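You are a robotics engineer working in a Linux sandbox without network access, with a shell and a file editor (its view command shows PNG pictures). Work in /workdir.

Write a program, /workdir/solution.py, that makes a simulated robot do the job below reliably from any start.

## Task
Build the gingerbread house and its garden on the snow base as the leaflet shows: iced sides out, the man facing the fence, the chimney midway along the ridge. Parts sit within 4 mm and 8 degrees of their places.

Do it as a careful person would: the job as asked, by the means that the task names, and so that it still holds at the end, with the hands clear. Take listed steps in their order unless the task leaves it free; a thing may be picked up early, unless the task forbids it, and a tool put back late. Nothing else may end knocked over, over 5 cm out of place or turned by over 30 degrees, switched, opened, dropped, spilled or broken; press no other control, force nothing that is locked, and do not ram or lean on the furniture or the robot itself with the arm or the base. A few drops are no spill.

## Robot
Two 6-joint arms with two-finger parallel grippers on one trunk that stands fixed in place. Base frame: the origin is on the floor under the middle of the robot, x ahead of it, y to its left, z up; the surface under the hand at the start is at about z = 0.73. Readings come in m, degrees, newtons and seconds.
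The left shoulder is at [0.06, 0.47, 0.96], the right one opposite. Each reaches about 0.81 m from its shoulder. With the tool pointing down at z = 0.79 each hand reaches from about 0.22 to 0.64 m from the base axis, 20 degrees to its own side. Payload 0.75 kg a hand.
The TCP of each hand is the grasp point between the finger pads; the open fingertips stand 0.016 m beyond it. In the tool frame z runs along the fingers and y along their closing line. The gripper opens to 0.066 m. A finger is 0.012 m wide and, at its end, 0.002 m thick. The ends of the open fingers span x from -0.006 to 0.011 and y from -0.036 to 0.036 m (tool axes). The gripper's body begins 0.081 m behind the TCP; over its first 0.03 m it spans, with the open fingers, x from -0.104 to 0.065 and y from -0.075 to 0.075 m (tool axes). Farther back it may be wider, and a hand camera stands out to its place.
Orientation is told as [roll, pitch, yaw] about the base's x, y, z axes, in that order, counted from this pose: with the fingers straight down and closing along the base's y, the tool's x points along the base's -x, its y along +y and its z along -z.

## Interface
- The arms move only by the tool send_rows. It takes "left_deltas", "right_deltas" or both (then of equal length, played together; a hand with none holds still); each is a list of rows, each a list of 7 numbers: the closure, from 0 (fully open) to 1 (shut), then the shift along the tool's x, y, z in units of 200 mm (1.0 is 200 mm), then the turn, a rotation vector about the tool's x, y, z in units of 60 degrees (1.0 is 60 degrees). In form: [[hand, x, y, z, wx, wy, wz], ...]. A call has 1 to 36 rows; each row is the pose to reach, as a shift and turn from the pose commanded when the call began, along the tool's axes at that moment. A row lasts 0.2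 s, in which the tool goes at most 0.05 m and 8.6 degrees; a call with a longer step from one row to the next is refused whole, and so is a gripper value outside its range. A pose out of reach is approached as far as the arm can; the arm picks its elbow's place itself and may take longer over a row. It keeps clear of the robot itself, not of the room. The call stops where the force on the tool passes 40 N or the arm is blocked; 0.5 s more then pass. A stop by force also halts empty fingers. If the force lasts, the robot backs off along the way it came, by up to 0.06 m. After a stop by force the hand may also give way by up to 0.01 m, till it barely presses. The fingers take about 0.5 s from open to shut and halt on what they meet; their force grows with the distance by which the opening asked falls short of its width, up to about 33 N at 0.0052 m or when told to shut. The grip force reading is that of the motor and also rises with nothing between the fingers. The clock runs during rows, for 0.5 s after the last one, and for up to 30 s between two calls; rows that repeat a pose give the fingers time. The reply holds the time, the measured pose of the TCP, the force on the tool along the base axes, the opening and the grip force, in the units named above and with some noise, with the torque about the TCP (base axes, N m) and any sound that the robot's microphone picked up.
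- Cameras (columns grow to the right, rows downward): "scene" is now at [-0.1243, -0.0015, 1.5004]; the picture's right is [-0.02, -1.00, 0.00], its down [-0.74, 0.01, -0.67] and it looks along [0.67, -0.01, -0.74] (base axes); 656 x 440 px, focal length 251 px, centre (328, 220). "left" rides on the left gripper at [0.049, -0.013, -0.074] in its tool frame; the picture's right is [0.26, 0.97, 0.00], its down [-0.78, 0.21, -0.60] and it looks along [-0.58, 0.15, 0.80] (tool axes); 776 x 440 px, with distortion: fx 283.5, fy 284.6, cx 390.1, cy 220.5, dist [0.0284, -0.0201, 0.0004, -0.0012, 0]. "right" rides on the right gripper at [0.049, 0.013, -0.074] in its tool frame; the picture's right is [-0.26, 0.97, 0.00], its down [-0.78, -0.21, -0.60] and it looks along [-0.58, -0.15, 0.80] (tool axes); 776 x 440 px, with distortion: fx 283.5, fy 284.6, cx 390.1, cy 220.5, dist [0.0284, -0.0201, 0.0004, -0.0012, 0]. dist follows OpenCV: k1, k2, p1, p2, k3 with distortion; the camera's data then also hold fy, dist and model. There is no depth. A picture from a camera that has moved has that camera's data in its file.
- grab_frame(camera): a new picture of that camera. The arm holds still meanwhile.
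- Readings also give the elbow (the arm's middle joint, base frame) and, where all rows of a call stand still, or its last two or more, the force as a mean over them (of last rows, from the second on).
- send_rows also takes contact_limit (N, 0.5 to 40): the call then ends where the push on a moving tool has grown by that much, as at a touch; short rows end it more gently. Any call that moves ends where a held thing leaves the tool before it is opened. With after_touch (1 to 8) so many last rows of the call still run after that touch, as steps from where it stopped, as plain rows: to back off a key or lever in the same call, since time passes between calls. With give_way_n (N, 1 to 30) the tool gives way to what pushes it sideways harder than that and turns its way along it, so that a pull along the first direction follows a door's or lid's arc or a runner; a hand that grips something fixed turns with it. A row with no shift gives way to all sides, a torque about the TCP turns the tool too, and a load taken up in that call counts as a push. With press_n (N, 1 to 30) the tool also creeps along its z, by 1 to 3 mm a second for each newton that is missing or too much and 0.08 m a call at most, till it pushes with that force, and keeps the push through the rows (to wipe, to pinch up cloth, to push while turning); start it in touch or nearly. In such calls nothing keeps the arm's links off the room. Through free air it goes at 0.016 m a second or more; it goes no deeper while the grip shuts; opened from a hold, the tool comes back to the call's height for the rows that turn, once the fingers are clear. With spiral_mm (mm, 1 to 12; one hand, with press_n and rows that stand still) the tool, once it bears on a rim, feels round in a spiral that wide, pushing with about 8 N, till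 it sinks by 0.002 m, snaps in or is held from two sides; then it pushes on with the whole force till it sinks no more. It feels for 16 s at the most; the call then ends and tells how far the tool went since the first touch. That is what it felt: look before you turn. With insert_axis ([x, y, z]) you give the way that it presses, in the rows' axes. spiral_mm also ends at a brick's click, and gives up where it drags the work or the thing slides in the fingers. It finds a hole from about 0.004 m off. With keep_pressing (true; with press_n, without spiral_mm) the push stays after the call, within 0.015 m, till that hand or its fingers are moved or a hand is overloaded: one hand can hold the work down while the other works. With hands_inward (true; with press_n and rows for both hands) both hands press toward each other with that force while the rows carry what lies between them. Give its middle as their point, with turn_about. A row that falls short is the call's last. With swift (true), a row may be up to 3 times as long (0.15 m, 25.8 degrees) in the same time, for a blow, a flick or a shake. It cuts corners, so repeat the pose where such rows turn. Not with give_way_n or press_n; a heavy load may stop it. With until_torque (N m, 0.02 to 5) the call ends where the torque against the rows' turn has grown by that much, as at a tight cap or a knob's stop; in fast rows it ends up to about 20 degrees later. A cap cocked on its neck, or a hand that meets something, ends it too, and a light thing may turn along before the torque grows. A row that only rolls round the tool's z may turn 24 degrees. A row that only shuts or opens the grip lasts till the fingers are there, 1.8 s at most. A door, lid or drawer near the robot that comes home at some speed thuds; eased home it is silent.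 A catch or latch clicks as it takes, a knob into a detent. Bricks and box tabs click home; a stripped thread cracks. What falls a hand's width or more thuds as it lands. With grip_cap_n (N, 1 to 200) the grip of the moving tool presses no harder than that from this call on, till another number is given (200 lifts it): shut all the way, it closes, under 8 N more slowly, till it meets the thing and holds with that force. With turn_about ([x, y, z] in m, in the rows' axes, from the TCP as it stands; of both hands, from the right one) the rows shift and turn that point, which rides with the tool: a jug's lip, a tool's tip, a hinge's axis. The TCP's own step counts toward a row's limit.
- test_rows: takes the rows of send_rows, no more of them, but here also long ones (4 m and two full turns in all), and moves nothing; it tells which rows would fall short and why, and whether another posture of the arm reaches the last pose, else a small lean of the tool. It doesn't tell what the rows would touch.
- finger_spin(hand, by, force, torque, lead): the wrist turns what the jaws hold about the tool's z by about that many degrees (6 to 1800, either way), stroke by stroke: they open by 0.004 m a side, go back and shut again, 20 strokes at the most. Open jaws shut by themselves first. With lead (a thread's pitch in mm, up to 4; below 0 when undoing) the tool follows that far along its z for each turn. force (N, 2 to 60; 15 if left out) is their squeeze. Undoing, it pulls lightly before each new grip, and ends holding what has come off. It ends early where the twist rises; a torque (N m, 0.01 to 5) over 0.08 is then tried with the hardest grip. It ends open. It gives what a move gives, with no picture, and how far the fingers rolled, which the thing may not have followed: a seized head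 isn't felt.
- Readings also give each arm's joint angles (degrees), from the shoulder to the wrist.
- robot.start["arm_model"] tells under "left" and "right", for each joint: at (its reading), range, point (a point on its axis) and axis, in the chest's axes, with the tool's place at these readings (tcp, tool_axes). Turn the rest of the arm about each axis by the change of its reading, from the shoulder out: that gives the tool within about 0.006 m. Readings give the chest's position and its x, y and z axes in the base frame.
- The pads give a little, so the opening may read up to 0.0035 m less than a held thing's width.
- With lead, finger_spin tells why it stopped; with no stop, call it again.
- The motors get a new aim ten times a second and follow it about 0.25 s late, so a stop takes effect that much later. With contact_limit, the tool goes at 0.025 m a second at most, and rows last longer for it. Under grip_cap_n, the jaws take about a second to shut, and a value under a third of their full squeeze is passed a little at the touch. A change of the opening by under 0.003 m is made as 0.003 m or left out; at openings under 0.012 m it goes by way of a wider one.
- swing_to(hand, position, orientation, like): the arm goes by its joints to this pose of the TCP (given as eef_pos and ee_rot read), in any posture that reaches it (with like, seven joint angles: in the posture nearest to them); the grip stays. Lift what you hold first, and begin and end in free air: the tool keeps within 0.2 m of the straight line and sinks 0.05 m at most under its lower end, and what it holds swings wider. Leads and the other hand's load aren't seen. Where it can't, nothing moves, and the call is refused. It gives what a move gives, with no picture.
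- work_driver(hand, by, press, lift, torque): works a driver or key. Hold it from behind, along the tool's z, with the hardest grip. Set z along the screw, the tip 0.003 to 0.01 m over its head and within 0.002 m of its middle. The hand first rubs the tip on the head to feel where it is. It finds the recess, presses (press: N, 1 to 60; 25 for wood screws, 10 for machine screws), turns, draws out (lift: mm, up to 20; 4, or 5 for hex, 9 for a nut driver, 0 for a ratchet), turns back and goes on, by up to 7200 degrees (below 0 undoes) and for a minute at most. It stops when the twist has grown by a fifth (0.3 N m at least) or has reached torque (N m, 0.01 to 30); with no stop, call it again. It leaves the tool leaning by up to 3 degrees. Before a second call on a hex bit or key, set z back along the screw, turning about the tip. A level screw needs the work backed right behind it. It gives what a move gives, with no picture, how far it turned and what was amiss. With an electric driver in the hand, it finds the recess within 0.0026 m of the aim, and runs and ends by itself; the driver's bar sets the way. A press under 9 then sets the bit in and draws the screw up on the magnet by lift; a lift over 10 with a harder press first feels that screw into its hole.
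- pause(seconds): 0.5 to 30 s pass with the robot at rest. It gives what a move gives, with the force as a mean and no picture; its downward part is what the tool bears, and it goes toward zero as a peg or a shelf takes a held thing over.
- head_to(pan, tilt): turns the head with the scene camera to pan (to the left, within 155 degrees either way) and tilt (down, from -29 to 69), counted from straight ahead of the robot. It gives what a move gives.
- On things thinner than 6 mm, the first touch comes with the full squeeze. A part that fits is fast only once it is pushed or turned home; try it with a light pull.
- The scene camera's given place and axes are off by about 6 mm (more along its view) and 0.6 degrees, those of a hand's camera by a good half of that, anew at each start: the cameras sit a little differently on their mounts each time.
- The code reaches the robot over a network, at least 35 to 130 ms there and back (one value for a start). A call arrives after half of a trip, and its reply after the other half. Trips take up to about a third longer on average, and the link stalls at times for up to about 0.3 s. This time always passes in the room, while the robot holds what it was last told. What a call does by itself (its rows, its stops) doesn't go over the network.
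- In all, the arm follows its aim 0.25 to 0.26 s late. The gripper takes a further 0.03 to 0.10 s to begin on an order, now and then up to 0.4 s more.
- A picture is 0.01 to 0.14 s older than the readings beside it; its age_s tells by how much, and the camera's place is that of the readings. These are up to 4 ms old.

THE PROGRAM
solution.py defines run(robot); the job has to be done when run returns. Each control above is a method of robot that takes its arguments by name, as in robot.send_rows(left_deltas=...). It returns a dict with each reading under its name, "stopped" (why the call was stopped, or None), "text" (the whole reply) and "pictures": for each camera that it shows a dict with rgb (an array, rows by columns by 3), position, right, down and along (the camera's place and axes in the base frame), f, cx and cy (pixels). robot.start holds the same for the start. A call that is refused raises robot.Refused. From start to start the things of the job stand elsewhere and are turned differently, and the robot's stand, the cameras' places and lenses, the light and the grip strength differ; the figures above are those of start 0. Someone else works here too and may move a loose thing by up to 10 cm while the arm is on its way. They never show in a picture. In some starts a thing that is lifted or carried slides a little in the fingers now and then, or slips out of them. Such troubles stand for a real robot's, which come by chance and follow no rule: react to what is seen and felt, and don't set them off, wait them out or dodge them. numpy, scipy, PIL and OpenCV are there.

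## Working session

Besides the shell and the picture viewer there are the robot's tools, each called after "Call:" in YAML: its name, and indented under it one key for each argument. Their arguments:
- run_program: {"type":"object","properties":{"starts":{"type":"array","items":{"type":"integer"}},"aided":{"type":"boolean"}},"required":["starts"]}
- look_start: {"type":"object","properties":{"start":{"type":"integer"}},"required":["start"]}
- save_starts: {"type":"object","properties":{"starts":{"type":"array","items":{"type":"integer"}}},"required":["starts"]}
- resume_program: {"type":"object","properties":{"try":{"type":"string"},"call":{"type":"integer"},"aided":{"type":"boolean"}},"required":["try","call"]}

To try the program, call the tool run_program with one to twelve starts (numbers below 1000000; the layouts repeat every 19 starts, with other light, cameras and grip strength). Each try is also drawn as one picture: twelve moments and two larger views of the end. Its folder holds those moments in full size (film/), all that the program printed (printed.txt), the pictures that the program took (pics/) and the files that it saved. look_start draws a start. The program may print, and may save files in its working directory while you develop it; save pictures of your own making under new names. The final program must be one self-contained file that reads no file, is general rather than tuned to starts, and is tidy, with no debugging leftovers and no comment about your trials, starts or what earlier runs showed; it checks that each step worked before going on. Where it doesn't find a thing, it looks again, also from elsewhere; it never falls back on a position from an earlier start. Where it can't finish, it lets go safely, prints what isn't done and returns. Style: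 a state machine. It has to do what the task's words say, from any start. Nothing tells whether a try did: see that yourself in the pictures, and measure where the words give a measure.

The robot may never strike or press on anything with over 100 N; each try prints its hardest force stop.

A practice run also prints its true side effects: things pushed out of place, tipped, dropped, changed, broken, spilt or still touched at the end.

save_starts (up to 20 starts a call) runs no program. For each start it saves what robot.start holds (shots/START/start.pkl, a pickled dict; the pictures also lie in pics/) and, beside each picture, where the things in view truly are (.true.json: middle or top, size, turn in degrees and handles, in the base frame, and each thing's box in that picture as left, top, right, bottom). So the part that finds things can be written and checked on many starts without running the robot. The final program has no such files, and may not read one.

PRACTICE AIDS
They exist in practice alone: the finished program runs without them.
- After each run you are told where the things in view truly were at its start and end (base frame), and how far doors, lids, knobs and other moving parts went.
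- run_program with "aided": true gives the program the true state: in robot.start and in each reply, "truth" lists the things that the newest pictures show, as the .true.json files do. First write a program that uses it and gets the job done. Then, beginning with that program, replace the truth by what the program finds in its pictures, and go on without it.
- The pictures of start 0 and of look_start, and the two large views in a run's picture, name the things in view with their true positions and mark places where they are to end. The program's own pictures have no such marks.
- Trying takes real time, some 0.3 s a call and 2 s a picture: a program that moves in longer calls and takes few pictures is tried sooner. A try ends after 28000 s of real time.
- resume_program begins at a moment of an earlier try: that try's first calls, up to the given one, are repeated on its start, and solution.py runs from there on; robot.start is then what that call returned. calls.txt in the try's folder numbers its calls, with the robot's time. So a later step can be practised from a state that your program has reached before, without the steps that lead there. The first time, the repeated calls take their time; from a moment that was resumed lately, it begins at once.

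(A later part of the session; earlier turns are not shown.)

```bash
cd /workdir && cat src/e_world.py src/f_motion.py
```

```text
# ---------------------------------------------------------------- the kit and its leaflet

def standing(x, y, z, yaw):
    """A plate on edge; at a yaw of 0 its iced face looks along -y."""
    return shift(x, y, z) @ turn(Z, yaw) @ turn(X, 90)


def on_slope(side):
    return standing(0, 35, 118, 90 * side) @ turn(X, -45) @ shift(0, -92, 3)


SHAPES = {"wall": wall_shape(), "front gable": gable_shape(True), "back gable": gable_shape(False),
          "roof": roof_shape(), "chimney": chimney_shape(), "forked tree": tree_shape(True),
          "pointed tree": tree_shape(False), "lollipop": lollipop_shape(), "man": man_shape(),
          "fence": fence_shape()}

# The racks stand on the mat, and the parts are packed into them like this.
RACKS = {
    "plate rack": (shift(5, 300, 14), rack_shape(300, 150, [rectangle(x, 0, 8, 128) for x in range(-130, 131, 52)])),
    "garden rack": (shift(-11, -313, 14), rack_shape(250, 200, [rectangle(x, 0, 8, 180) for x in (-105, -40, 25)]
                                                  + [rectangle(90, 57, 8, 66)])),
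    "block": (shift(145, -315.5, 30), [Slab(rectangle(0, 0, 24, 105), -30, 0, WHITE, flank=SHADE,
                                            holes=[disc(0, y, 2.7, 8) for y in (-32.5, 32.5)])])}
PACKING = [("wall", "plate rack", standing(-130, 0, -3, -90)), ("wall", "plate rack", standing(-78, 0, -3, -90)),
           ("roof", "plate rack", standing(-26, 0, -14, -90)), ("roof", "plate rack", standing(26, 0, -14, -90)),
           ("back gable", "plate rack", standing(78, 0, -14, -90)),
           ("front gable", "plate rack", standing(130, 0, -14, -90)),
           ("chimney", "garden rack", standing(95, -45, 0, -90)), ("man", "garden rack", standing(90, 57, -3, -90))]
for side in (-1, 1):
    PACKING += [("fence", "garden rack", standing(-105, 49 * side, -3, -90)),
                ("forked tree", "garden rack", standing(-40, 45 * side, -3, -90)),
                ("pointed tree", "garden rack", standing(25, 45 * side, -14, -90)),
                ("lollipop", "block", shift(0, 32.5 * side, 28))]

TABLE_HEIGHT, MAT_SIZE, MAT_THICKNESS, BASE_THICKNESS = 730.0, (314, 842), 8.0, 16.0
FLEX = spread(1.0, 0.35)
TIP = np.array([3.7, 0, 16])


def lying(shifts, turns):
    """The spread of a thing that rests flat on a level top."""
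    return spread((shifts, shifts, 0.2), (0.08, 0.08, turns))


def gripper(tool, opening):
    return [(tool, PALM)] + [(tool @ shift(y=side * opening / 2), FINGERS[side]) for side in (-1, 1)]


class Part(Thing):
    """A piece of the kit. Lollipops topple from their block so easily that they are always sought."""

    def __init__(self, belief, kind, rack, local):
        super().__init__(belief, kind, SHAPES[kind], rack, local, spread(0.8, 1.2))
        self.radius = np.linalg.norm(self.hull.corners - self.middle, axis=1).max()
        self.colour = RED if kind == "lollipop" else GREEN if "tree" in kind else BROWN
        self.located, self.searches = kind != "lollipop", 0


class Hand:
    """The frames of one hand, from its joints to its camera."""

    def __init__(self, belief, name):
        self.name, self.opening, self.held, self.grasp = name, FULL_OPENING, None, None
        self.view, self.calibrations = None, 0
        self.joints = Joints(belief, name)
        self.tool = Frame(belief, self.joints, np.eye(4), FLEX)
        self.camera = Frame(belief, self.tool, camera_mount(name), spread((2, 2, 4.5), 0.25))

    def place_at(self, read):
        """Takes new joint readings; what was known of the arm's flex fades as it moves."""
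        memory = np.exp(-np.linalg.norm(read - self.joints.read) / 1.5)
        self.joints.read = read
        self.tool.local = from_twist(to_twist(self.tool.local) * memory)
        self.joints.belief.loosen(self.tool, FLEX * (1 - memory ** 2), memory)

    def solve(self, tool):
        """The joint readings at which the tool truly has this pose, or None."""
        q = backward(self.name, tool @ inverse(self.tool.local))
        return None if q is None else q - self.joints.offset

    def tool_at(self, read):
        return forward(self.name, read + self.joints.offset) @ self.tool.local

    def body(self, tool=None, opening=None):
        """The solids of the gripper and the forearm: as they are now, or for a pose of the tool."""
        tool = self.tool.world() if tool is None else tool
        solids, q = gripper(tool, self.opening if opening is None else opening), backward(self.name, tool)
        if q is not None:
            _, points, axes = chain(self.name, q)
            solids.append((pose(np.c_[np.cross(axes[2], axes[3]), axes[2], axes[3]], points[3]), ARM))
        return solids


class World:
    """Everything on the table, and the looking that keeps its places up to date."""

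    def __init__(self):
        self.belief, self.rng = Belief(), np.random.default_rng(0)
        self.hands = {name: Hand(self.belief, name) for name in HANDS}
        self.head = SimpleNamespace(view=None, camera=Frame(self.belief, None, np.eye(4), spread(6, 0.6)))
        top = TABLE_HEIGHT + MAT_THICKNESS
        mat = [Slab(rectangle(0, 0, *MAT_SIZE), -MAT_THICKNESS, 0, MAT, step=8)]
        self.mat = Thing(self.belief, "mat", mat, None, shift(470, 30, top), spread((70, 30, 3), (0.1, 0.1, 3)))
        self.base = Thing(self.belief, "base", base_shape(), self.mat, shift(z=BASE_THICKNESS), lying(80, 30))
        self.racks = {name: Thing(self.belief, name, pieces, self.mat, local, lying(3, 1))
                      for name, (local, pieces) in RACKS.items()}
        self.parts = [Part(self.belief, kind, self.racks[rack], local) for kind, rack, local in PACKING]
        self.things = [self.mat, self.base, *self.racks.values(), *self.parts]
        self.table, self.backdrop = (
            Thing(self.belief, name, [Slab(outline, -30, high, WOOD, step=80)], self.mat, np.eye(4), spread(0, 0))
            for name, outline, high in (("table", rectangle(0, 0, 900, 1500), -MAT_THICKNESS),
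                                        ("backdrop", rectangle(MAT_SIZE[0] / 2 + 200, 0, 160, 1500), 260)))

    def other(self, hand):
        return next(other for other in self.hands.values() if other is not hand)

    def standing_things(self, but=()):
        return [thing for thing in self.things + [self.table, self.backdrop] if thing.located and thing not in but]

    def surroundings(self, camera, but=None):
        """All that a camera may see besides one thing, in the camera's frame."""
        solids = [(thing.world(), thing.pieces) for thing in self.standing_things([but, self.table, self.backdrop])]
        solids += [solid for hand in self.hands.values() for solid in hand.body()] + [(np.eye(4), PLATFORM)]
        into = inverse(camera.world())
        return [(into @ place, pieces) for place, pieces in solids]

    def heights(self, points):
        """The height of the topmost surface at some places on the table."""
        eye, loads = np.r_[points.mean(0), TABLE_HEIGHT + 1e5], [hand.held for hand in self.hands.values()]
        solids = [(shift(*-eye) @ thing.world(), thing.pieces) for thing in self.standing_things([self.backdrop, *loads])]
        return np.maximum(eye[2] - 1e5 * cast(lifted(points - eye[:2], -1e5), solids)[0], TABLE_HEIGHT)

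    def floor(self, near, reach=120):
        """A function that gives the height of the broad tops under points near a place."""
        grid = np.mgrid[-reach:reach + 1:2, -reach:reach + 1:2].reshape(2, -1).T + near[:2]
        heights = cv2.erode(self.heights(grid).reshape(reach + 1, -1), np.ones((5, 5)))

        def height(points):
            cells = np.clip((points[..., :2] - near[:2] + reach + 1) // 2, 0, reach).astype(int)
            return heights[cells[..., 0], cells[..., 1]]
        return height

    def match(self, sight, thing, slack=0.0):
        expected = inverse(sight.camera.world()) @ thing.world()
        prior = self.belief.doubt(sight.camera, thing) + slack
        return Match(sight.view, expected, prior, thing.pieces, self.surroundings(sight.camera, thing), self.rng)

    def observe(self, sights, thing, slacks=(0.0,)):
        """Refines a thing's place, and all that hangs on it; returns the evidence that it is there.

        The slacks are ever wider allowances for its having moved since it was last seen.
        """
        options = []
        for rank, slack in enumerate(slacks):
            matches = [self.match(sight, thing, slack) for sight in sights]
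            options.append((sum(match.evidence for match in matches) - 3 * rank, -rank, matches))
            if all(match.settled() for match in matches):
                break
        evidence, rank, matches = max(options)
        if evidence <= 0:
            return evidence
        self.belief.loosen(thing, slacks[-rank])
        total = 0.0
        for k in np.argsort([-match.evidence for match in matches]):
            match = self.match(sights[k], thing) if total else matches[k]
            total += match.evidence
            if match.evidence > 0:
                self.belief.absorb(sights[k].camera, thing, match.place, match.prior, match.covariance)
        return total

    def hunt(self, sight, thing, guesses, doubt):
        """Tries guesses of where a thing rests on the mat, and observes it at the best of them."""
        before, options = thing.local, []
        for guess in guesses:
            thing.settle(self.mat, guess, doubt)
            match = self.match(sight, thing)
            found = to_twist(inverse(thing.world()) @ sight.camera.world() @ match.place)
            options.append((match.evidence, len(options), guess @ from_twist(doubt @ np.linalg.solve(match.prior, found))))
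        thing.settle(self.mat, max(options)[2] if max(options)[0] > 0 else before, doubt)
        return self.observe([sight], thing)

    def clues(self, sight):
        table = (inverse(sight.camera.world()) @ self.table.world(), self.table.pieces)
        return Clues(sight.view, sight.camera.world(), self.surroundings(sight.camera) + [table])

    def identify(self, part, clues, near):
        """Puts a part where it best explains some pictures near a point; returns the evidence."""
        sketch, doubt = Sketch(part.pieces, part.middle, part.radius, part.colour), about(part.middle, spread(2.5, 4))
        guesses = sketch.guesses(clues, self.floor(near), near, self.rng)
        evidence = [sum(Match(clue.view, inverse(clue.camera) @ guess, doubt, part.pieces, clue.solids, self.rng).evidence
                        for clue in clues) for guess in guesses]
        part.settle(self.mat, inverse(self.mat.world()) @ guesses[np.argmax(evidence)], doubt)
        return max(evidence)

    def calibrate(self, hand):
        """Finds how the camera sits on the hand from the finger tips in its picture."""
        prior = self.belief.doubt(hand.camera, hand.tool)
        tips = [FingerTip(side, hand.opening) for side in (-1, 1)]
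        match = Match(hand.view, inverse(hand.camera.local), prior, tips, [], self.rng)
        if match.quality >= 0.6:
            self.belief.absorb(hand.camera, hand.tool, match.place, prior, match.covariance)
        return match.quality >= 0.6


# ---------------------------------------------------------------- driving the arms

class Dropped(Exception):
    """What a hand held has left it."""


class Blocked(Exception):
    """A move was stopped, or no clear way was found for it."""


def read_joints(reply, hand):
    """Joint angles, sharpened by the finer reading of the tool's pose."""
    q = np.radians(np.delete(reply[hand + "_joint angles"], 2)) * JOINT_SIGNS[hand]
    turned = Rotation.from_euler("xyz", reply[hand + "_ee_rot"], degrees=True).as_matrix()
    tool, model = pose(turned @ FINGERS_DOWN, np.array(reply[hand + "_eef_pos"]) * 1000), forward(hand, q)
    weights = np.repeat([1 / 0.1, 1 / np.radians(0.05)], 3)
    slopes = adjoint(inverse(model)) @ joint_twists(hand, q) * weights[:, None]
    system = np.r_[slopes, np.eye(6) / np.radians(0.04)]
    return q + np.linalg.lstsq(system, np.r_[to_twist(inverse(model) @ tool) * weights, np.zeros(6)])[0]


def lag(hand, q, way):
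    """How far each joint's aim must lie from where it is to stop, given its way (-1, 0 or 1)."""
    tool, points, _ = chain(hand, q)
    levers = np.diff([points[1], points[2], points[3], tool[:3, 3]], axis=0) @ spin(Z * q[0])[:, 0]
    load = levers @ (1, 0.7, 0.15) / 1000
    ahead = np.array([0.12, 0.15 - 1.2 * load, -0.15, 0.15, 0.12, 0.1])
    back = np.array([-0.12, -0.35 - 4.0 * load, -0.75, -0.15, -0.24, -0.1])
    return np.radians((ahead + back) / 2 + way * (ahead - back) / 2)


def rows_between(hand, a, b, pace):
    """How many rows (a fraction) the way between two joint poses takes at a pace in mm a row."""
    distance, angle = gap(forward(hand, a), forward(hand, b))
    return max(distance / pace, angle / 7.0, np.degrees(np.abs(b - a).max()) / 9.0)


def paced(hand, path, pace):
    """Resamples a path of joint poses into rows that start and end gently."""
    marks = np.cumsum([0] + [rows_between(hand, a, b, pace) + 1e-9 for a, b in zip(path, path[1:])])
    ramp = [0.35, 0.7] if marks[-1] > 2.5 else []
    steps = np.array(ramp + [1] * max(1, int(np.ceil(marks[-1] - 2 * sum(ramp)))) + ramp[::-1])
    at = np.cumsum(steps) / steps.sum() * marks[-1]
    return list(np.array([np.interp(at, marks, column) for column in np.array(path).T]).T)


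class Rig:
    """Plays joint paths on the robot, making up for the joints' sag and friction."""

    def __init__(self, robot, world):
        self.robot, self.world = robot, world
        self.closure = dict.fromkeys(HANDS, 0.0)
        self.way = {name: np.zeros(6) for name in HANDS}
        self.note(robot.start)
        self.aim = {name: self.resting_aim(hand) for name, hand in world.hands.items()}
        for name, hand in world.hands.items():
            hand.view = View(robot.start["pictures"][name])

    def note(self, reply):
        for name, hand in self.world.hands.items():
            hand.place_at(read_joints(reply, name))
            hand.opening = reply[name + "_opening"] * 1000

    def resting_aim(self, hand):
        return hand.joints.read + lag(hand.name, hand.joints.read, self.way[hand.name])

    def aims_for(self, hand, path):
        aims, last, way = [], hand.joints.read.copy(), self.way[hand.name]
        for q in path:
            changed = ((q - last) * way > 0) | (np.abs(q - last) > np.radians(0.12))
            way[changed], last[changed] = np.sign(q - last)[changed], q[changed]
            aims.append(q + lag(hand.name, q, way))
        return aims

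    def play(self, paths, free=True, shakes=None):
        """Moves hands through rows of joint poses; in free air it learns from where they stop."""
        count = max(len(path) for path in paths.values())
        before = {hand: hand.joints.read for hand in paths}
        aims = {hand: np.array(self.aims_for(hand, path + path[-1:] * (count - len(path))))
                + (0 if shakes is None else shakes) for hand, path in paths.items()}
        self.send(aims)
        for hand in paths:
            moved = np.abs(hand.joints.read - before[hand]) > np.radians(0.15)
            error = self.resting_aim(hand) - self.aim[hand.name]
            slack = np.abs(lag(hand.name, hand.joints.read, 1) - lag(hand.name, hand.joints.read, -1))
            stuck = np.where(error * self.way[hand.name] < 0, error, error - error.clip(-slack, slack))
            self.aim[hand.name] = self.aim[hand.name] + free * 0.7 * np.where(moved, error, stuck)

    def send(self, aims):
        rows, last = {hand: [] for hand in aims}, {hand: self.aim[hand.name] for hand in aims}
        for step in zip(*aims.values()):
            sizes = [gap(forward(hand.name, last[hand]), forward(hand.name, q)) for hand, q in zip(aims, step)]
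            parts = int((np.array(sizes) / (48, 8.2)).max()) + 1
            for hand, q in zip(aims, step):
                rows[hand] += list(np.linspace(last[hand], q, parts + 1)[1:])
                last[hand] = q
        for first in range(0, len(rows[hand]), 36):
            self.call({hand: some[first:first + 36] for hand, some in rows.items()})

    def call(self, aims, **options):
        deltas = {}
        for hand, some in aims.items():
            origin = inverse(forward(hand.name, self.aim[hand.name]))
            units = np.repeat([200, np.radians(60)], 3)
            deltas[hand.name + "_deltas"] = [
                [self.closure[hand.name], *(to_twist(origin @ forward(hand.name, q)) / units).tolist()] for q in some]
            self.aim[hand.name] = some[-1]
        try:
            reply = self.robot.send_rows(**deltas, **options)
        except self.robot.Refused as refusal:
            reply = dict(self.robot.pause(seconds=0.5), stopped=str(refusal))
        self.note(reply)
        trouble = reply["stopped"]
        for hand in aims:
            if reply["stopped"] or hand.name + " hand out of reach" in reply["text"]:
                short = gap(forward(hand.name, self.aim[hand.name]), forward(hand.name, self.resting_aim(hand)))
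                trouble = trouble or (short[0] > 10 or short[1] > 4) and "the arm fell short"
                self.way[hand.name][:] = 0
                self.aim[hand.name] = self.resting_aim(hand)
        if any(hand.held and hand.opening < 1.5 for hand in self.world.hands.values()):
            raise Dropped()
        if trouble:
            raise Blocked(trouble)

    def set_opening(self, hand, opening):
        """The fingers go to this opening during the hand's next move."""
        self.closure[hand.name] = float(np.clip(1 - opening / FULL_OPENING, 0, 1))

    def grip(self, hand, opening, **options):
        self.set_opening(hand, opening)
        self.call({hand: [self.aim[hand.name]]}, **options)

    def line(self, hand, goal, start=None):
        """Joint poses along a straight line of the tool."""
        origin = hand.tool.world() if start is None else start
        count = int(max(np.array(gap(origin, goal)) / (10, 4))) + 1
        path = [hand.solve(blend(origin, goal, k / count)) for k in range(count + 1)]
        path[0] = hand.joints.read if start is None else path[0]
        if any(q is None for q in path) or np.abs(np.diff(path, axis=0)).max() > 1.5:
            raise Blocked("out of reach")
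        return path

    def glide(self, hand, goal, pace=12.0, free=True):
        self.play({hand: paced(hand.name, self.line(hand, goal), pace)}, free)

    def settle(self, hand, tool, point, tolerance, tries=3):
        """Corrects the tool's pose until a point on it is within a tolerance along its axes."""
        for _ in range(tries):
            miss = carry(inverse(tool) @ hand.tool.world(), point) - point
            if (np.abs(miss) < tolerance).all():
                break
            self.glide(hand, tool, pace=4.0)

    def look(self, hand):
        hand.view = View(self.robot.grab_frame(camera=hand.name)["pictures"][hand.name])
        read = backward(hand.name, hand.view.stated @ inverse(camera_mount(hand.name)))
        if read is not None and np.abs(read - hand.joints.read).max() < np.radians(2):
            hand.place_at(read)

    def look_around(self, *pan_and_tilt):
        if pan_and_tilt:
            self.note(self.robot.head_to(pan=pan_and_tilt[0], tilt=pan_and_tilt[1]))
        head = self.world.head
        head.view = View(self.robot.grab_frame(camera="scene")["pictures"]["scene"])
        head.camera.settle(None, head.view.stated, spread((6, 6, 10), 0.6))
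        return head
```

```bash
cd /workdir && cat src/g_planning.py
```

```text
# ---------------------------------------------------------------- planning

def leaned(hand, tool, pivot, most=50.0, elbow=34.0, hinge=None):
    """The pose, leaning toward the shoulder about a point as little as reach asks, and that lean."""
    axis = unit(np.cross(pivot - SHOULDER[hand.name], Z))
    axis = axis if hinge is None else hinge * np.sign(hinge @ axis)

    def reaches(angle):
        q = backward(hand.name, turn_about(pivot, axis, angle) @ tool)
        return q is not None and np.degrees(q[2]) >= elbow

    low, high = 0.0, 0.0 if reaches(0) else most
    while high - low > 0.2:
        middle = (low + high) / 2
        low, high = (low, middle) if reaches(middle) else (middle, high)
    return turn_about(pivot, axis, high) @ tool, high


def above(hand, point, height, swivel=0.0):
    """A pose that looks down on a point, with the camera on the shoulder's side or swivelled."""
    outward = np.degrees(np.arctan2(*(point - SHOULDER[hand.name])[1::-1]))
    tool = shift(*point + Z * height) @ turn(Z, outward + swivel) @ pose(FINGERS_DOWN)
    return leaned(hand, tool, np.array(point, float), elbow=45.0)[0]


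def gazing(hand, point, azimuth, elevation, distance, overhand=False):
    """A pose whose camera sees a point past the finger tips, from under the hand or over it."""
    eye = camera_mount(hand.name)[:3, 3]
    sight = unit(TIP - eye)
    slant = np.degrees(np.arctan2(-sight[0], sight[2])) * (1 if overhand else -1)
    tool = turn(Z, azimuth) @ turn(Y, elevation - 90 - slant) @ turn(Z, 180 * overhand) @ pose(FINGERS_DOWN)
    return shift(*point) @ tool @ shift(*-eye - distance * sight)


def strain(q):
    """A cost for a posture near the ends of the joints' ranges."""
    if joint_margin(q) < 0:
        return np.inf
    degrees = np.degrees(q)
    return (max(0, 50 - degrees[2]) / 14) ** 2 + (max(0, 35 - degrees[4]) / 10) ** 2 \
        + (max(0, 12 - joint_margin(q)) / 6) ** 2 + (degrees[5] / 250) ** 2


class Obstacles:
    """Convex solids to keep clear of, each given as (pose, hulls)."""

    def __init__(self, solids):
        self.solids = [(inverse(place), hull, carry(place, hull.skin)) for place, hulls in solids for hull in hulls]
        self.bounds = np.array([(skin.min(0), skin.max(0)) for _, _, skin in self.solids])

    def clearance(self, solids, enough=20.0):
        """The least distance from other convex solids, up to enough."""
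        least = enough
        for place, hulls in solids:
            into = inverse(place)
            for hull in hulls:
                corners = carry(place, hull.corners)
                apart = np.maximum(self.bounds[:, 0] - corners.max(0), corners.min(0) - self.bounds[:, 1])
                for k in np.flatnonzero(apart.max(1) < least):
                    frame, other, skin = self.solids[k]
                    least = min(least, hull.distance(carry(into, skin)).min(),
                                other.distance(carry(frame, corners)).min())
        return least


def scenery(world, but=()):
    """All that stands on the table now."""
    return [(thing.world(), [thing.hull]) for thing in world.standing_things(but)] + [(np.eye(4), PLATFORM)]


def route(rig, hand, goal):
    """A joint path to a pose that keeps the arm and its load clear, no higher than need be."""
    start = hand.tool.world()
    obstacles = Obstacles(scenery(rig.world, [hand.held]) + rig.world.other(hand).body())

    def room(tool):
        load = [(tool @ hand.held.local, [hand.held.hull])] if hand.held else []
        return obstacles.clearance(hand.body(tool) + load)

    def risk(path):
        """Whether a path touches something, and how much room it lacks for comfort."""
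        lacks = []
        for tool in (hand.tool_at(q) for q in paced(hand.name, path, 12.0)):
            near = [(free, np.linalg.norm(tool[:2, 3] - end[:2, 3])) for end, free in ends]
            least = min([2.0] + [free - 4 + 0.1 * away for free, away in near])
            comfort = min([16.0] + [free - 1.5 + 0.25 * away for free, away in near])
            lacks.append(np.array([least, comfort]) - room(tool))
        touch, lack = np.max(lacks, axis=0)
        return touch > 0, lack

    def via(tool, height, inward):
        if not height:
            return tool
        aside = inward * unit((SHOULDER[hand.name] - tool[:3, 3]) * (1, 1, 0))
        tool = shift(*aside + Z * max(0, height - tool[2, 3])) @ tool
        return leaned(hand, tool, tool[:3, 3], elbow=26.0)[0]

    if joint_margin(hand.solve(goal)) < -3:
        raise Blocked("out of reach")
    ends, options = [(start, room(start)), (goal, room(goal))], []
    heights = min(start[2, 3], goal[2, 3]) + np.arange(30, 300, 30)
    for leave, arrive, height in [(0, 0, 0), *product((0, 130), (0, 130), heights)]:
        try:
            path = rig.line(hand, via(start, height, leave))
            last = rig.line(hand, goal, start=via(goal, height, arrive))
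        except Blocked:
            continue
        path += list(np.linspace(path[-1], last[0], 12)[1:-1]) + last
        if min(joint_margin(q) for q in path) > min(-3, joint_margin(path[0]) - 1):
            touches, lack = risk(path)
            options.append((touches, lack + (leave + arrive) / 130, len(options), path))
            if not touches and lack <= 0 or height == heights[-1] and min(options)[:2] < (False, 5):
                break
    if not options or min(options)[0]:
        raise Blocked("no clear way")
    return min(options)[3]


class Spot:
    """Where a part goes and how it is held on its way there.

    It comes in along its own `way` from `hover` mm off, and its point `lead` engages over the last
    `depth` mm. The finger tips hold it `grip` mm above its foot.
    """

    def __init__(self, name, kind, local, hand, grip, depth=11.0, hover=28.0, way=-Y, lead=(0, -11, 0), mates=(),
                 spins=(0,)):
        self.name, self.kind, self.local, self.hand, self.grip = name, kind, local, hand, grip
        self.depth, self.hover, self.way, self.lead = depth, hover, way, np.array(lead, float)
        self.mates, self.spins, self.let_go = mates, spins, np.eye(4)
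        self.part, self.done, self.tries = None, False, 0

    def variants(self):
        """The poses that look alike."""
        return [self.local @ turn(self.way, angle) for angle in self.spins]

    def nearest(self, local):
        return min(self.variants(), key=lambda variant: gap(variant, local)[1])

    def drift(self):
        """How far the parts that it fits onto stand beside their places, where it meets them."""
        point = carry(self.local, self.lead)
        drifts = [carry(mate.part.local @ inverse(mate.nearest(mate.part.local)), point) - point
                  for mate in self.mates]
        return np.mean(drifts or [np.zeros(3)], axis=0) * (1, 1, 0)

    def error(self, local):
        """The distance and angle by which a part at this pose on the base is out of place."""
        twist = to_twist(inverse(self.nearest(local) @ shift(*self.part.middle)) @ local @ shift(*self.part.middle))
        if self.kind == "lollipop":
            twist[5] = 0
        return np.linalg.norm(twist[:3]), np.degrees(np.linalg.norm(twist[3:]))


def leaflet():
    """The places on the base, in the order of the leaflet's steps."""
    sides, both_ways = {-1: "left", 1: "right"}, (0, 180)
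    walls = [Spot(f"{sides[s]} wall", "wall", standing(45 * s, 35, 0, 90 * s), "left", 44) for s in sides]
    gables = [Spot(kind, kind, standing(0, y, 0, yaw), "left", 92, 33.0, 76.0, lead=(0, 16, 0), mates=walls, spins=spins)
              for kind, y, yaw, spins in (("back gable", 75, 180, (0,)), ("front gable", -5, 0, (0,)))]
    roofs = [Spot(f"{sides[s]} roof panel", "roof", on_slope(s), "left", grip, 10.0, way=-Z, lead=(0, 45, -3), mates=gables)
             for s, grip in zip(sides, (74, 80))]
    roofs[1].let_go = turn_about((0, 10, -3), X, 6.5)
    chimney = Spot("chimney", "chimney", standing(0, 35, 113.5, 0), "right", 23, 9.0, lead=(0, 5, 0), mates=roofs,
                   spins=both_ways)
    forks = [Spot(f"{sides[s]} forked tree half", "forked tree", standing(102 * s, -40, 0, 0), "right", 16, spins=both_ways)
             for s in sides]
    points = [Spot(f"{sides[s]} pointed tree half", "pointed tree", standing(102 * s, -40, 0, 90), "right", 51, 28.0, 64.0,
                   lead=(0, 14, 0), mates=[fork], spins=both_ways) for s, fork in zip(sides, forks)]
    for spot in points:
        spot.let_go = shift(y=8)
    sweets = [Spot(f"{sides[s]} lollipop", "lollipop", shift(108 * s, 70, 46), "right", 0, 12.0, way=-Z, lead=(0, 0, -58),
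                   spins=range(0, 360, 15)) for s in sides]
    man = Spot("man", "man", standing(-36, -52, 0, 0), "right", 33)
    man.let_go = turn_about((0, -5, 0), X, 5)
    fences = [Spot(f"{sides[s]} fence", "fence", standing(56 * s, -95, 0, 0), "right", 13) for s in sides]
    return walls + gables + roofs + [chimney] + forks + points + sweets + [man] + fences


class Grasp:
    """The tool's pose in a part's frame, and the part's width between the fingers.

    The tool may lean by `give` degrees to reach the part, and `sink` so far beyond it as to feel
    the top that it lies on. Only a `final` grasp puts a part in its place.
    """

    def __init__(self, tool, width, cost, play=16.0, give=0.0, sink=0.0, final=False):
        self.tool, self.width, self.cost, self.opening = tool, width, cost, width + play
        self.give, self.sink, self.final = give, sink, final

    def sweep(self):
        """The gripper on its way to and from the part."""
        return [solid for back in (0, 25) for solid in gripper(self.tool @ shift(z=-back), self.opening)]


ON_BALL = shift(-TIP[0], 0, -10)


def pinch(tips, bearing, facing):
    """The tool with its tips at a point of a plate's faces; at a bearing of 0 it comes from the top."""
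    return shift(*tips) @ turn(Z, bearing) @ turn(X, 90) @ turn(Z, facing) @ shift(*-TIP)


def grasps(spot):
    """The ways to hold a part so that it can be put in this place."""
    if spot.kind == "lollipop":
        return [Grasp(turn(Z, twirl) @ turn(X, 180) @ turn(Y, -tilt) @ ON_BALL, 22.0, (tilt / 35) ** 2, final=True)
                for twirl in range(0, 360, 15) for tilt in range(0, 51, 10)]
    found = []
    for facing in (0, 90, 180, 270) if spot.kind == "chimney" else (0, 180):
        width = (32.0 if facing % 180 else 24.0) if spot.kind == "chimney" else 6.0
        for tilt, higher in product(range(-40, 41, 5), (0, 5, 10) if spot.kind == "man" else (0,)):
            tool = pinch((0, spot.grip + higher), 0, facing) @ turn_about(TIP, Y, -tilt)
            cost = (tilt / (32 if tilt > 0 else 20)) ** 2 + (higher / 8) ** 2
            found.append(Grasp(tool, width, cost, give=10.0, final=True))
    return found


# Where a part that lies flat can be pinched by its edges: middle, closing direction, width, play.
EDGES = {"wall": [((s * 50.1, 48), 0, 11.8, 5.5) for s in (-1, 1)],
         "back gable": [((s * 54.6, 17), 0, 10.8, 5.5) for s in (-1, 1)],
         "roof": [((s * 51.1, 45), 0, 13.8, 5.5) for s in (-1, 1)],
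         "forked tree": [((0, 22), 0, 43, 14), ((0, -7), 0, 28, 14)],
         "pointed tree": [((0, 22), 0, 43, 14), ((0, 41), 0, 30, 14)],
         "man": [((0, 32), 0, 39, 14), ((0, 47), 0, 19, 12), ((0, 4), 0, 28, 14)],
         "fence": [((x, 11), 90, 44, 14) for x in (-13, 0, 13)]}
EDGES["front gable"] = EDGES["back gable"] + [((s * 37, 18), 0, 46, 12) for s in (-1, 1)]


def edge_grasps(part):
    found, angles = [], list(product(range(-40, 41, 10), range(-18, 19, 6), (0, 180), (0, 180)))
    for (middle, closing, width, play), (tilt, sway, side, flip) in product(EDGES.get(part.name, ()), angles):
        rise = np.sin(np.radians(np.abs([tilt, sway])))
        depth = 2.5 - 5.2 * rise[0] - (width + play) / 2 * rise[1]
        if (width + play / 2) * rise[1] < 3.5:
            tool = (shift(*middle) @ turn(Z, closing - 90 + flip) @ turn(Y, side) @ shift(z=depth)
                    @ turn(X, sway) @ turn(Y, tilt) @ shift(*-TIP))
            cost = 1 + (tilt / 25) ** 2 + (sway / 9) ** 2 + np.linalg.norm(middle - part.middle[:2]) / 30
            found.append(Grasp(tool, width, cost, play, sink=2.0))
    return found


def face_grasps(part):
    """Grasps of a part's faces from all round it; of a lollipop, grasps of its stick."""
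    if part.name == "lollipop":
        return [Grasp(shift(z=-42) @ turn(Z, twirl) @ turn(Y, 90 - tilt) @ turn(Z, flip) @ ON_BALL, 4.0,
                      (tilt / 40) ** 2, play=20.0)
                for twirl, tilt, flip in product(range(0, 360, 30), (0, 25, 50), (0, 180))]
    found, slab, steps = [], part.pieces[0], np.arange(-90.0, 90)
    for bearing, aside in product(range(0, 360, 30), range(-36, 37, 12)):
        across, back = turn(Z, bearing)[:2, :2].T
        line = part.middle[:2] + aside * across - np.outer(steps, back)
        solid = np.all([slab.colour_at(slab.lower, line + side * across) >= 0 for side in (-3, 3)], axis=0)
        first, depth = solid.argmax(), 16 if part.radius < 50 else 22
        if solid[first:first + depth].all():
            cost = np.linalg.norm(line[first + depth] - part.middle[:2]) / 25
            found += [Grasp(pinch(line[first + depth], bearing, facing), slab.high - slab.low, cost, play=18.0)
                      for facing in (0, 180)]
    if part.name == "chimney":
        found += [Grasp(shift(y=26) @ turn(X, bearing) @ pinch((0, -3), 0, facing), 32.0, 0.5)
                  for bearing, facing in product(range(0, 360, 15), (90, 270))]
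    return found


def ball_grasps(part):
    """Grasps of a lollipop's ball from any side but that of its stick."""
    tools = [turn(Z, twirl) @ turn(X, 180) @ turn(Y, tilt) @ turn(Z, roll) @ shift(-TIP[0], 0, -11.5)
             for twirl, tilt, roll in product(range(0, 360, 15), range(45, 136, 15), range(0, 360, 15))]
    return [Grasp(tool, 22.0, 3 * tool[2, 1] ** 2 + tool[2, 2] ** 2, play=12.0)
            for tool in tools if abs(tool[2, 1]) < 0.55] if part.name == "lollipop" else []


def crowding(room):
    return np.inf if room < -1 else (max(0, 9 - room) / 4) ** 2 + 4 * max(0, 1.5 - room)


def cheapest(options, more):
    """The option with the least sum of its first entry and a further cost, which is dear to reckon."""
    best = (np.inf, None)
    for option in sorted(options, key=lambda option: option[0]):
        if option[0] >= best[0]:
            break
        best = min(best, (option[0] + more(*option[1:]), option[1:]), key=lambda entry: entry[0])
    return best


def taking(hand, part, grasp):
    """The tool's pose for taking a part, and its lean: a plate in a slot follows a little of that."""
    tool = part.world() @ grasp.tool
    return leaned(hand, tool, carry(tool, TIP), grasp.give, 38.0, part.world()[:3, 0]) if grasp.give else (tool, 0.0)


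def reaching(hand, part, grasp):
    tool, lean = taking(hand, part, grasp)
    return grasp.cost + strain(hand.solve(tool)) + strain(hand.solve(shift(z=22) @ tool)) / 2 + (lean / 3) ** 2


def squeezing_in(hand, part, grasp, obstacles):
    tool = taking(hand, part, grasp)[0]
    return crowding(min(obstacles.clearance(hand.body(tool @ shift(z=-back), grasp.opening), 9) for back in (0, 20)))


def placing(world, spot, grasp, obstacles, variants=None):
    """The cost of putting a part in its place by a grasp, and the best of the place's variants."""
    hand, options = world.hands[spot.hand], []
    for local in variants or spot.variants():
        seat = world.base.world() @ local @ spot.let_go
        tools = [seat @ shift(*-spot.way * back) @ grasp.tool for back in (2, spot.depth + 18)]
        options.append((sum(strain(hand.solve(tool)) for tool in tools) * 0.75, local, tools[0]))
    cost, best = cheapest(options, lambda _, tool: crowding(obstacles.clearance(hand.body(tool, grasp.width + 8), 9)))
    return cost, best and best[0]


def plan_pick(world, part, spot, obstacles):
    """The cheapest way to take a part, as its cost and (hand, grasp); a final grasp if one will do."""
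    def direct(hand, grasp):
        cost = squeezing_in(hand, part, grasp, obstacles)
        return cost + placing(world, spot, grasp, obstacles)[0] if cost < np.inf else cost

    def rated(hands, some):
        return [(reaching(hand, part, grasp) + world.rng.random() * spot.tries, hand, grasp)
                for hand, grasp in product(hands, some)]

    best = cheapest(rated([world.hands[spot.hand]], grasps(spot)), direct)
    if best[0] < 25:
        return best
    some = edge_grasps(part) + ball_grasps(part) + (face_grasps(part) if part.name != "lollipop" else [])
    cost, found = cheapest(rated(world.hands.values(), some), lambda hand, grasp: squeezing_in(hand, part, grasp, obstacles))
    return min(best, (cost + 25, found), key=lambda entry: entry[0])


def plan_handover(world, giver, spot, obstacles):
    """The other hand's grasp of the held part, and the pose in which the part is held out to it."""
    part, taker = giver.held, world.other(giver)
    hold = Grasp(inverse(part.local), giver.grasp.width, 0.0, giver.grasp.opening - giver.grasp.width)

    def clash(holding, grasp):
        return crowding(holding.clearance(grasp.sweep(), 15) / 1.5 - 2)

    finals = sorted(((grasp.cost + placing(world, spot, grasp, obstacles)[0], grasp) for grasp in grasps(spot)),
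                    key=lambda entry: entry[0])
    holding, options = Obstacles(hold.sweep()), []
    if taker.name == spot.hand:
        options = [(cost + clash(holding, grasp), grasp) for cost, grasp in finals if cost < np.inf]
    for grasp in face_grasps(part):
        cost = grasp.cost + clash(holding, grasp) + 15 * (taker.name == spot.hand)
        if cost < np.inf:
            following = Obstacles(grasp.sweep())
            options.append((cost + min([10] + [clash(following, final) for _, final in finals[:3]]), grasp))

    def meeting(grasp, place):
        arms = giver.body(place @ hold.tool), taker.body(place @ grasp.tool @ shift(z=-20))
        rooms = [Obstacles(arms[k]).clearance(arms[1 - k][-1:], 45) for k in (0, 1)]
        return crowding(min(*rooms, obstacles.clearance(arms[0] + arms[1], 45)) / 3 - 6)

    places = [pose(rotation, world.rng.uniform((290, -130, 890), (400, 130, 1030))) @ shift(*-part.middle)
              for rotation in Rotation.random(1200, random_state=world.rng).as_matrix()]
    places = [(strain(giver.solve(place @ hold.tool)) + (place[2, 3] - 890) / 70, place) for place in places]
    places = [(cost + strain(giver.solve(place @ hold.tool @ shift(z=-50))), place) for cost, place in places if cost < 8]
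    meetings = [(cost + more + sum(strain(taker.solve(place @ grasp.tool @ shift(z=-back))) for back in (0, 70)), grasp, place)
                for cost, grasp in sorted(options, key=lambda entry: entry[0])[:8] for more, place in places]
    return cheapest(meetings, meeting)[1]


def plan_set_down(world, hand):
    """The tool's pose that brings the held part down onto a free, level patch."""
    part, options = hand.held, []
    standing = Obstacles(scenery(world, [part, world.mat, world.table, world.base, *world.racks.values()])
                         + world.other(hand).body())
    everything = Obstacles(scenery(world, [part]))
    points = carry(world.mat.world(), lifted(np.mgrid[-120:121:40, -360:361:40].reshape(2, -1).T, 0))
    for point, swivel in product(np.c_[points[:, :2], world.heights(points[:, :2])], (-60, 0, 60)):
        tool = above(hand, point, 40.0, swivel)
        lowest = min(carry(tool @ part.local, part.hull.corners)[:, 2].min(), carry(tool, TIP)[2] - 3)
        tool = shift(z=point[2] + 1.5 - lowest) @ tool
        options.append((strain(hand.solve(tool)) + np.linalg.norm((point - SHOULDER[hand.name])[:2]) / 100, tool))

    def crowded(tool):
        solids = hand.body(tool) + [(tool @ part.local, [part.hull])]
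        return crowding(standing.clearance(solids, 72) / 8 - 1) if everything.clearance(solids, 1) > 0 else np.inf

    return cheapest(options, crowded)[1]


def plan_watch(world, worker, part, place, tools):
    """Poses for the idle hand, best first, whose camera adds to what the worker's tells of a part.

    The worker takes these tool poses, and holds the part at that place in the first of them.
    """
    watcher = world.other(worker)
    near_worker = Obstacles([solid for tool in tools for solid in worker.body(tool, worker.grasp.opening)])
    near_things = Obstacles(scenery(world))
    fixed = [(thing.world(), thing.pieces) for thing in world.things if thing.located and thing is not part]
    fixed += worker.body(tools[0])

    def information(hand, tool, more=()):
        into = inverse(tool @ hand.camera.local)
        others = [(into @ where, pieces) for where, pieces in [*fixed, *more]]
        return Outline(hand.view, into @ place, part.pieces, others, limit=80).information(into @ place)

    known = information(worker, tools[0]) / 4 + np.linalg.inv(about(part.middle, spread(3, 5)))
    levers = np.array([adjoint(shift(*-corner))[:3] for corner in part.hull.corners])
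    point, options = carry(place, part.middle) - 12 * Z, []
    views = product(range(0, 360, 20), (22, 32, 42), (165, 200, 245, 290), (False, True))
    for k, tool in enumerate([watcher.tool.world()] + [gazing(watcher, point, *view) for view in views]):
        cost = strain(watcher.solve(tool)) / 2 + 0.7 * bool(k)
        if cost < np.inf:
            body = watcher.body(tool, FULL_OPENING)
            cost += crowding((near_worker.clearance(body, 45) - 20) / 2.5) + crowding(near_things.clearance(body, 30) - 18)
        if cost < 8:
            doubt = np.linalg.inv(known + information(watcher, tool, body))
            options.append((cost + 2 * np.log(np.einsum("pij,jk,pik->p", levers, doubt, levers).mean()), k, tool))
    return [tool for _, _, tool in sorted(options)]


def in_sight(view, solids, points):
    """Which points, given like the solids in a camera's frame, it shows well."""
    shown = (points[:, 2] > 40) & view.inside(view.pixels(points), 25) & (np.linalg.norm(points, axis=1) < 420)
    shown[shown] = cast(points[shown], solids)[0] > 0.98
    return shown


def plan_look(world, points, weights, earlier=()):
    """Hands and poses, best first, that show the most weight of some points, from a new side."""
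    points, weights = points[np.argsort(-weights)[:250]], np.sort(weights)[::-1][:250]
    nearness = np.exp(-(np.linalg.norm(points[:, None] - points, axis=-1) / 90) ** 2)
    target, options = points[(nearness @ weights).argmax()], []
    things = [(thing.world(), thing.pieces) for thing in world.standing_things([world.table, world.backdrop])]
    obstacles = Obstacles(scenery(world))
    for hand, *view in product(world.hands.values(), range(0, 360, 30), (40, 60, 80), (195, 260), (False, True)):
        tool = gazing(hand, target, *view)
        cost = strain(hand.solve(tool)) / 2 + view[2] / 130 + (80 - view[1]) / 60
        if cost < 8:
            body, camera = hand.body(tool, FULL_OPENING), tool @ hand.camera.local
            cost += crowding(obstacles.clearance(body, 30) - 18)
            cost += sum(4 * np.exp((unit(eye - target) @ unit(camera[:3, 3] - target) - 1) * 6) for eye in earlier)
        if cost < 12:
            solids = [(inverse(camera) @ place, pieces) for place, pieces in things + body]
            shown = in_sight(hand.view, solids, carry(inverse(camera), points))
            options.append((cost - 6 * np.log(weights @ shown + 1e-9), len(options), hand, tool))
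    return [option[2:] for option in sorted(options)]


# The base is slid into each arm's reach by shut finger tips that sit in two of its free slots.

PINS = {side: [np.array([side * 106, -40, -6.0]), np.array([side * 68, -95, -6.0])] for side in (-1, 1)}
STAGES = {"left": (112.0, -90.0), "right": (0.0, -38.0)}


def stage(world, name):
    """Where the base has to be for one hand to build on it."""
    mat, (y, yaw) = world.mat.world(), STAGES[name]
    x = max(425.0, mat[0, 3] - MAT_SIZE[0] / 2 + 68)
    return shift(x, y, mat[2, 3] + BASE_THICKNESS) @ turn(Z, yaw)


def slide_path(world, start, goal, share):
    """Poses of the base on a share of its way to a goal, keeping between the racks."""
    swing = wrap(heading(goal) - heading(start)) * share
    low, high = (pick(carry(world.racks[name].world(), world.racks[name].hull.corners)[:, 1])
                 for pick, name in ((max, "garden rack"), (min, "plate rack")))
    count, path = int(max(abs(swing) / 4, gap(start, goal)[0] / 9)) + 2, []
    for k in np.linspace(0, 1, count):
        turned = turn(Z, swing * k) @ pose(start[:3, :3])
        half = carry(turned, world.base.hull.corners)[:, 1].max() + 8
        x, y, z = start[:3, 3] + (goal[:3, 3] - start[:3, 3]) * (k, k, 0)
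        path.append(shift(x, y + (np.clip(y, low + half, high - half) - y) * min(1, 6 * k), z) @ turned)
    return path


class Pin:
    """How one hand's shut fingers stand in a slot of the base."""

    def __init__(self, hand, point, flip, tilt, sway):
        self.hand, self.point = hand, point
        self.cost = (tilt / 25) ** 2 + (sway / 10) ** 2
        self.local = (shift(*point) @ turn(X, sway) @ turn(Y, tilt * np.sign(point[0])) @ turn(Z, flip)
                      @ pose(FINGERS_DOWN) @ shift(*-TIP))

    def tool(self, base):
        return leaned(self.hand, base @ self.local, carry(base, self.point), 40.0, 42.0)[0]

    def rate(self, path, built):
        """Adds the cost of following the base, on which the built parts stand."""
        self.tools = [self.tool(base) for base in path]
        joints = [self.hand.solve(tool) for tool in self.tools]
        self.cost += max(strain(q) for q in joints)
        if self.cost < np.inf:
            in_base = [inverse(base) @ tool for base, tool in zip(path, self.tools)]
            self.cost += max((tool[1, 2] / 0.25) ** 2 + (tool[0, 2] / 0.5) ** 2 for tool in in_base)
            self.cost += crowding(min(built.clearance(gripper(tool, 0.0), 14) for tool in in_base) - 5)
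            self.cost += np.inf if np.abs(np.diff(joints, axis=0)).max() > 2 else 0
        return self


def plan_slide(world, goal, spots):
    """A path of the base toward a goal, as far as two pins can take it, and those pins."""
    start, options = world.base.world(), []
    placed = [(spot.part.local, [spot.part.hull]) for spot in spots if spot.done]
    built = Obstacles(placed + [(shift(z=-100), [world.base.hull])])
    free = {side: [point for point in points if built.clearance([(shift(*point), FINGERS[1][:1])]) > 0]
            for side, points in PINS.items()}
    swing = abs(wrap(heading(goal) - heading(start)))
    for share in (1, 0.75, 0.5, 0.33):
        if swing * share > 115:
            continue
        path = slide_path(world, start, goal, share)
        few = [path[k] for k in np.linspace(0, len(path) - 1, 4).astype(int)]
        for side in (-1, 1):
            left, right = (sorted((Pin(hand, point, flip, tilt, sway).rate(few, built) for point in free[s]
                                   for flip in (0, 180) for tilt in (0, 15, 30) for sway in (0, 12)),
                                  key=lambda pin: pin.cost)[:8]
                           for hand, s in zip(world.hands.values(), (side, -side)))
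            for a, b in ((a, b) for a in left for b in right if a.cost + b.cost < np.inf):
                room = min(Obstacles(gripper(one, 0.0)).clearance(gripper(two, 0.0), 50)
                           for one, two in zip(a.tools, b.tools))
                cost = a.cost + b.cost + crowding((room - 20) / 3) + 12 * (1 - share)
                options.append((cost + 300 / np.linalg.norm(a.point - b.point), len(options), path, (a, b)))
    if not options or min(options)[0] == np.inf:
        raise Blocked("the base is out of reach")
    return min(options)[2:]
```

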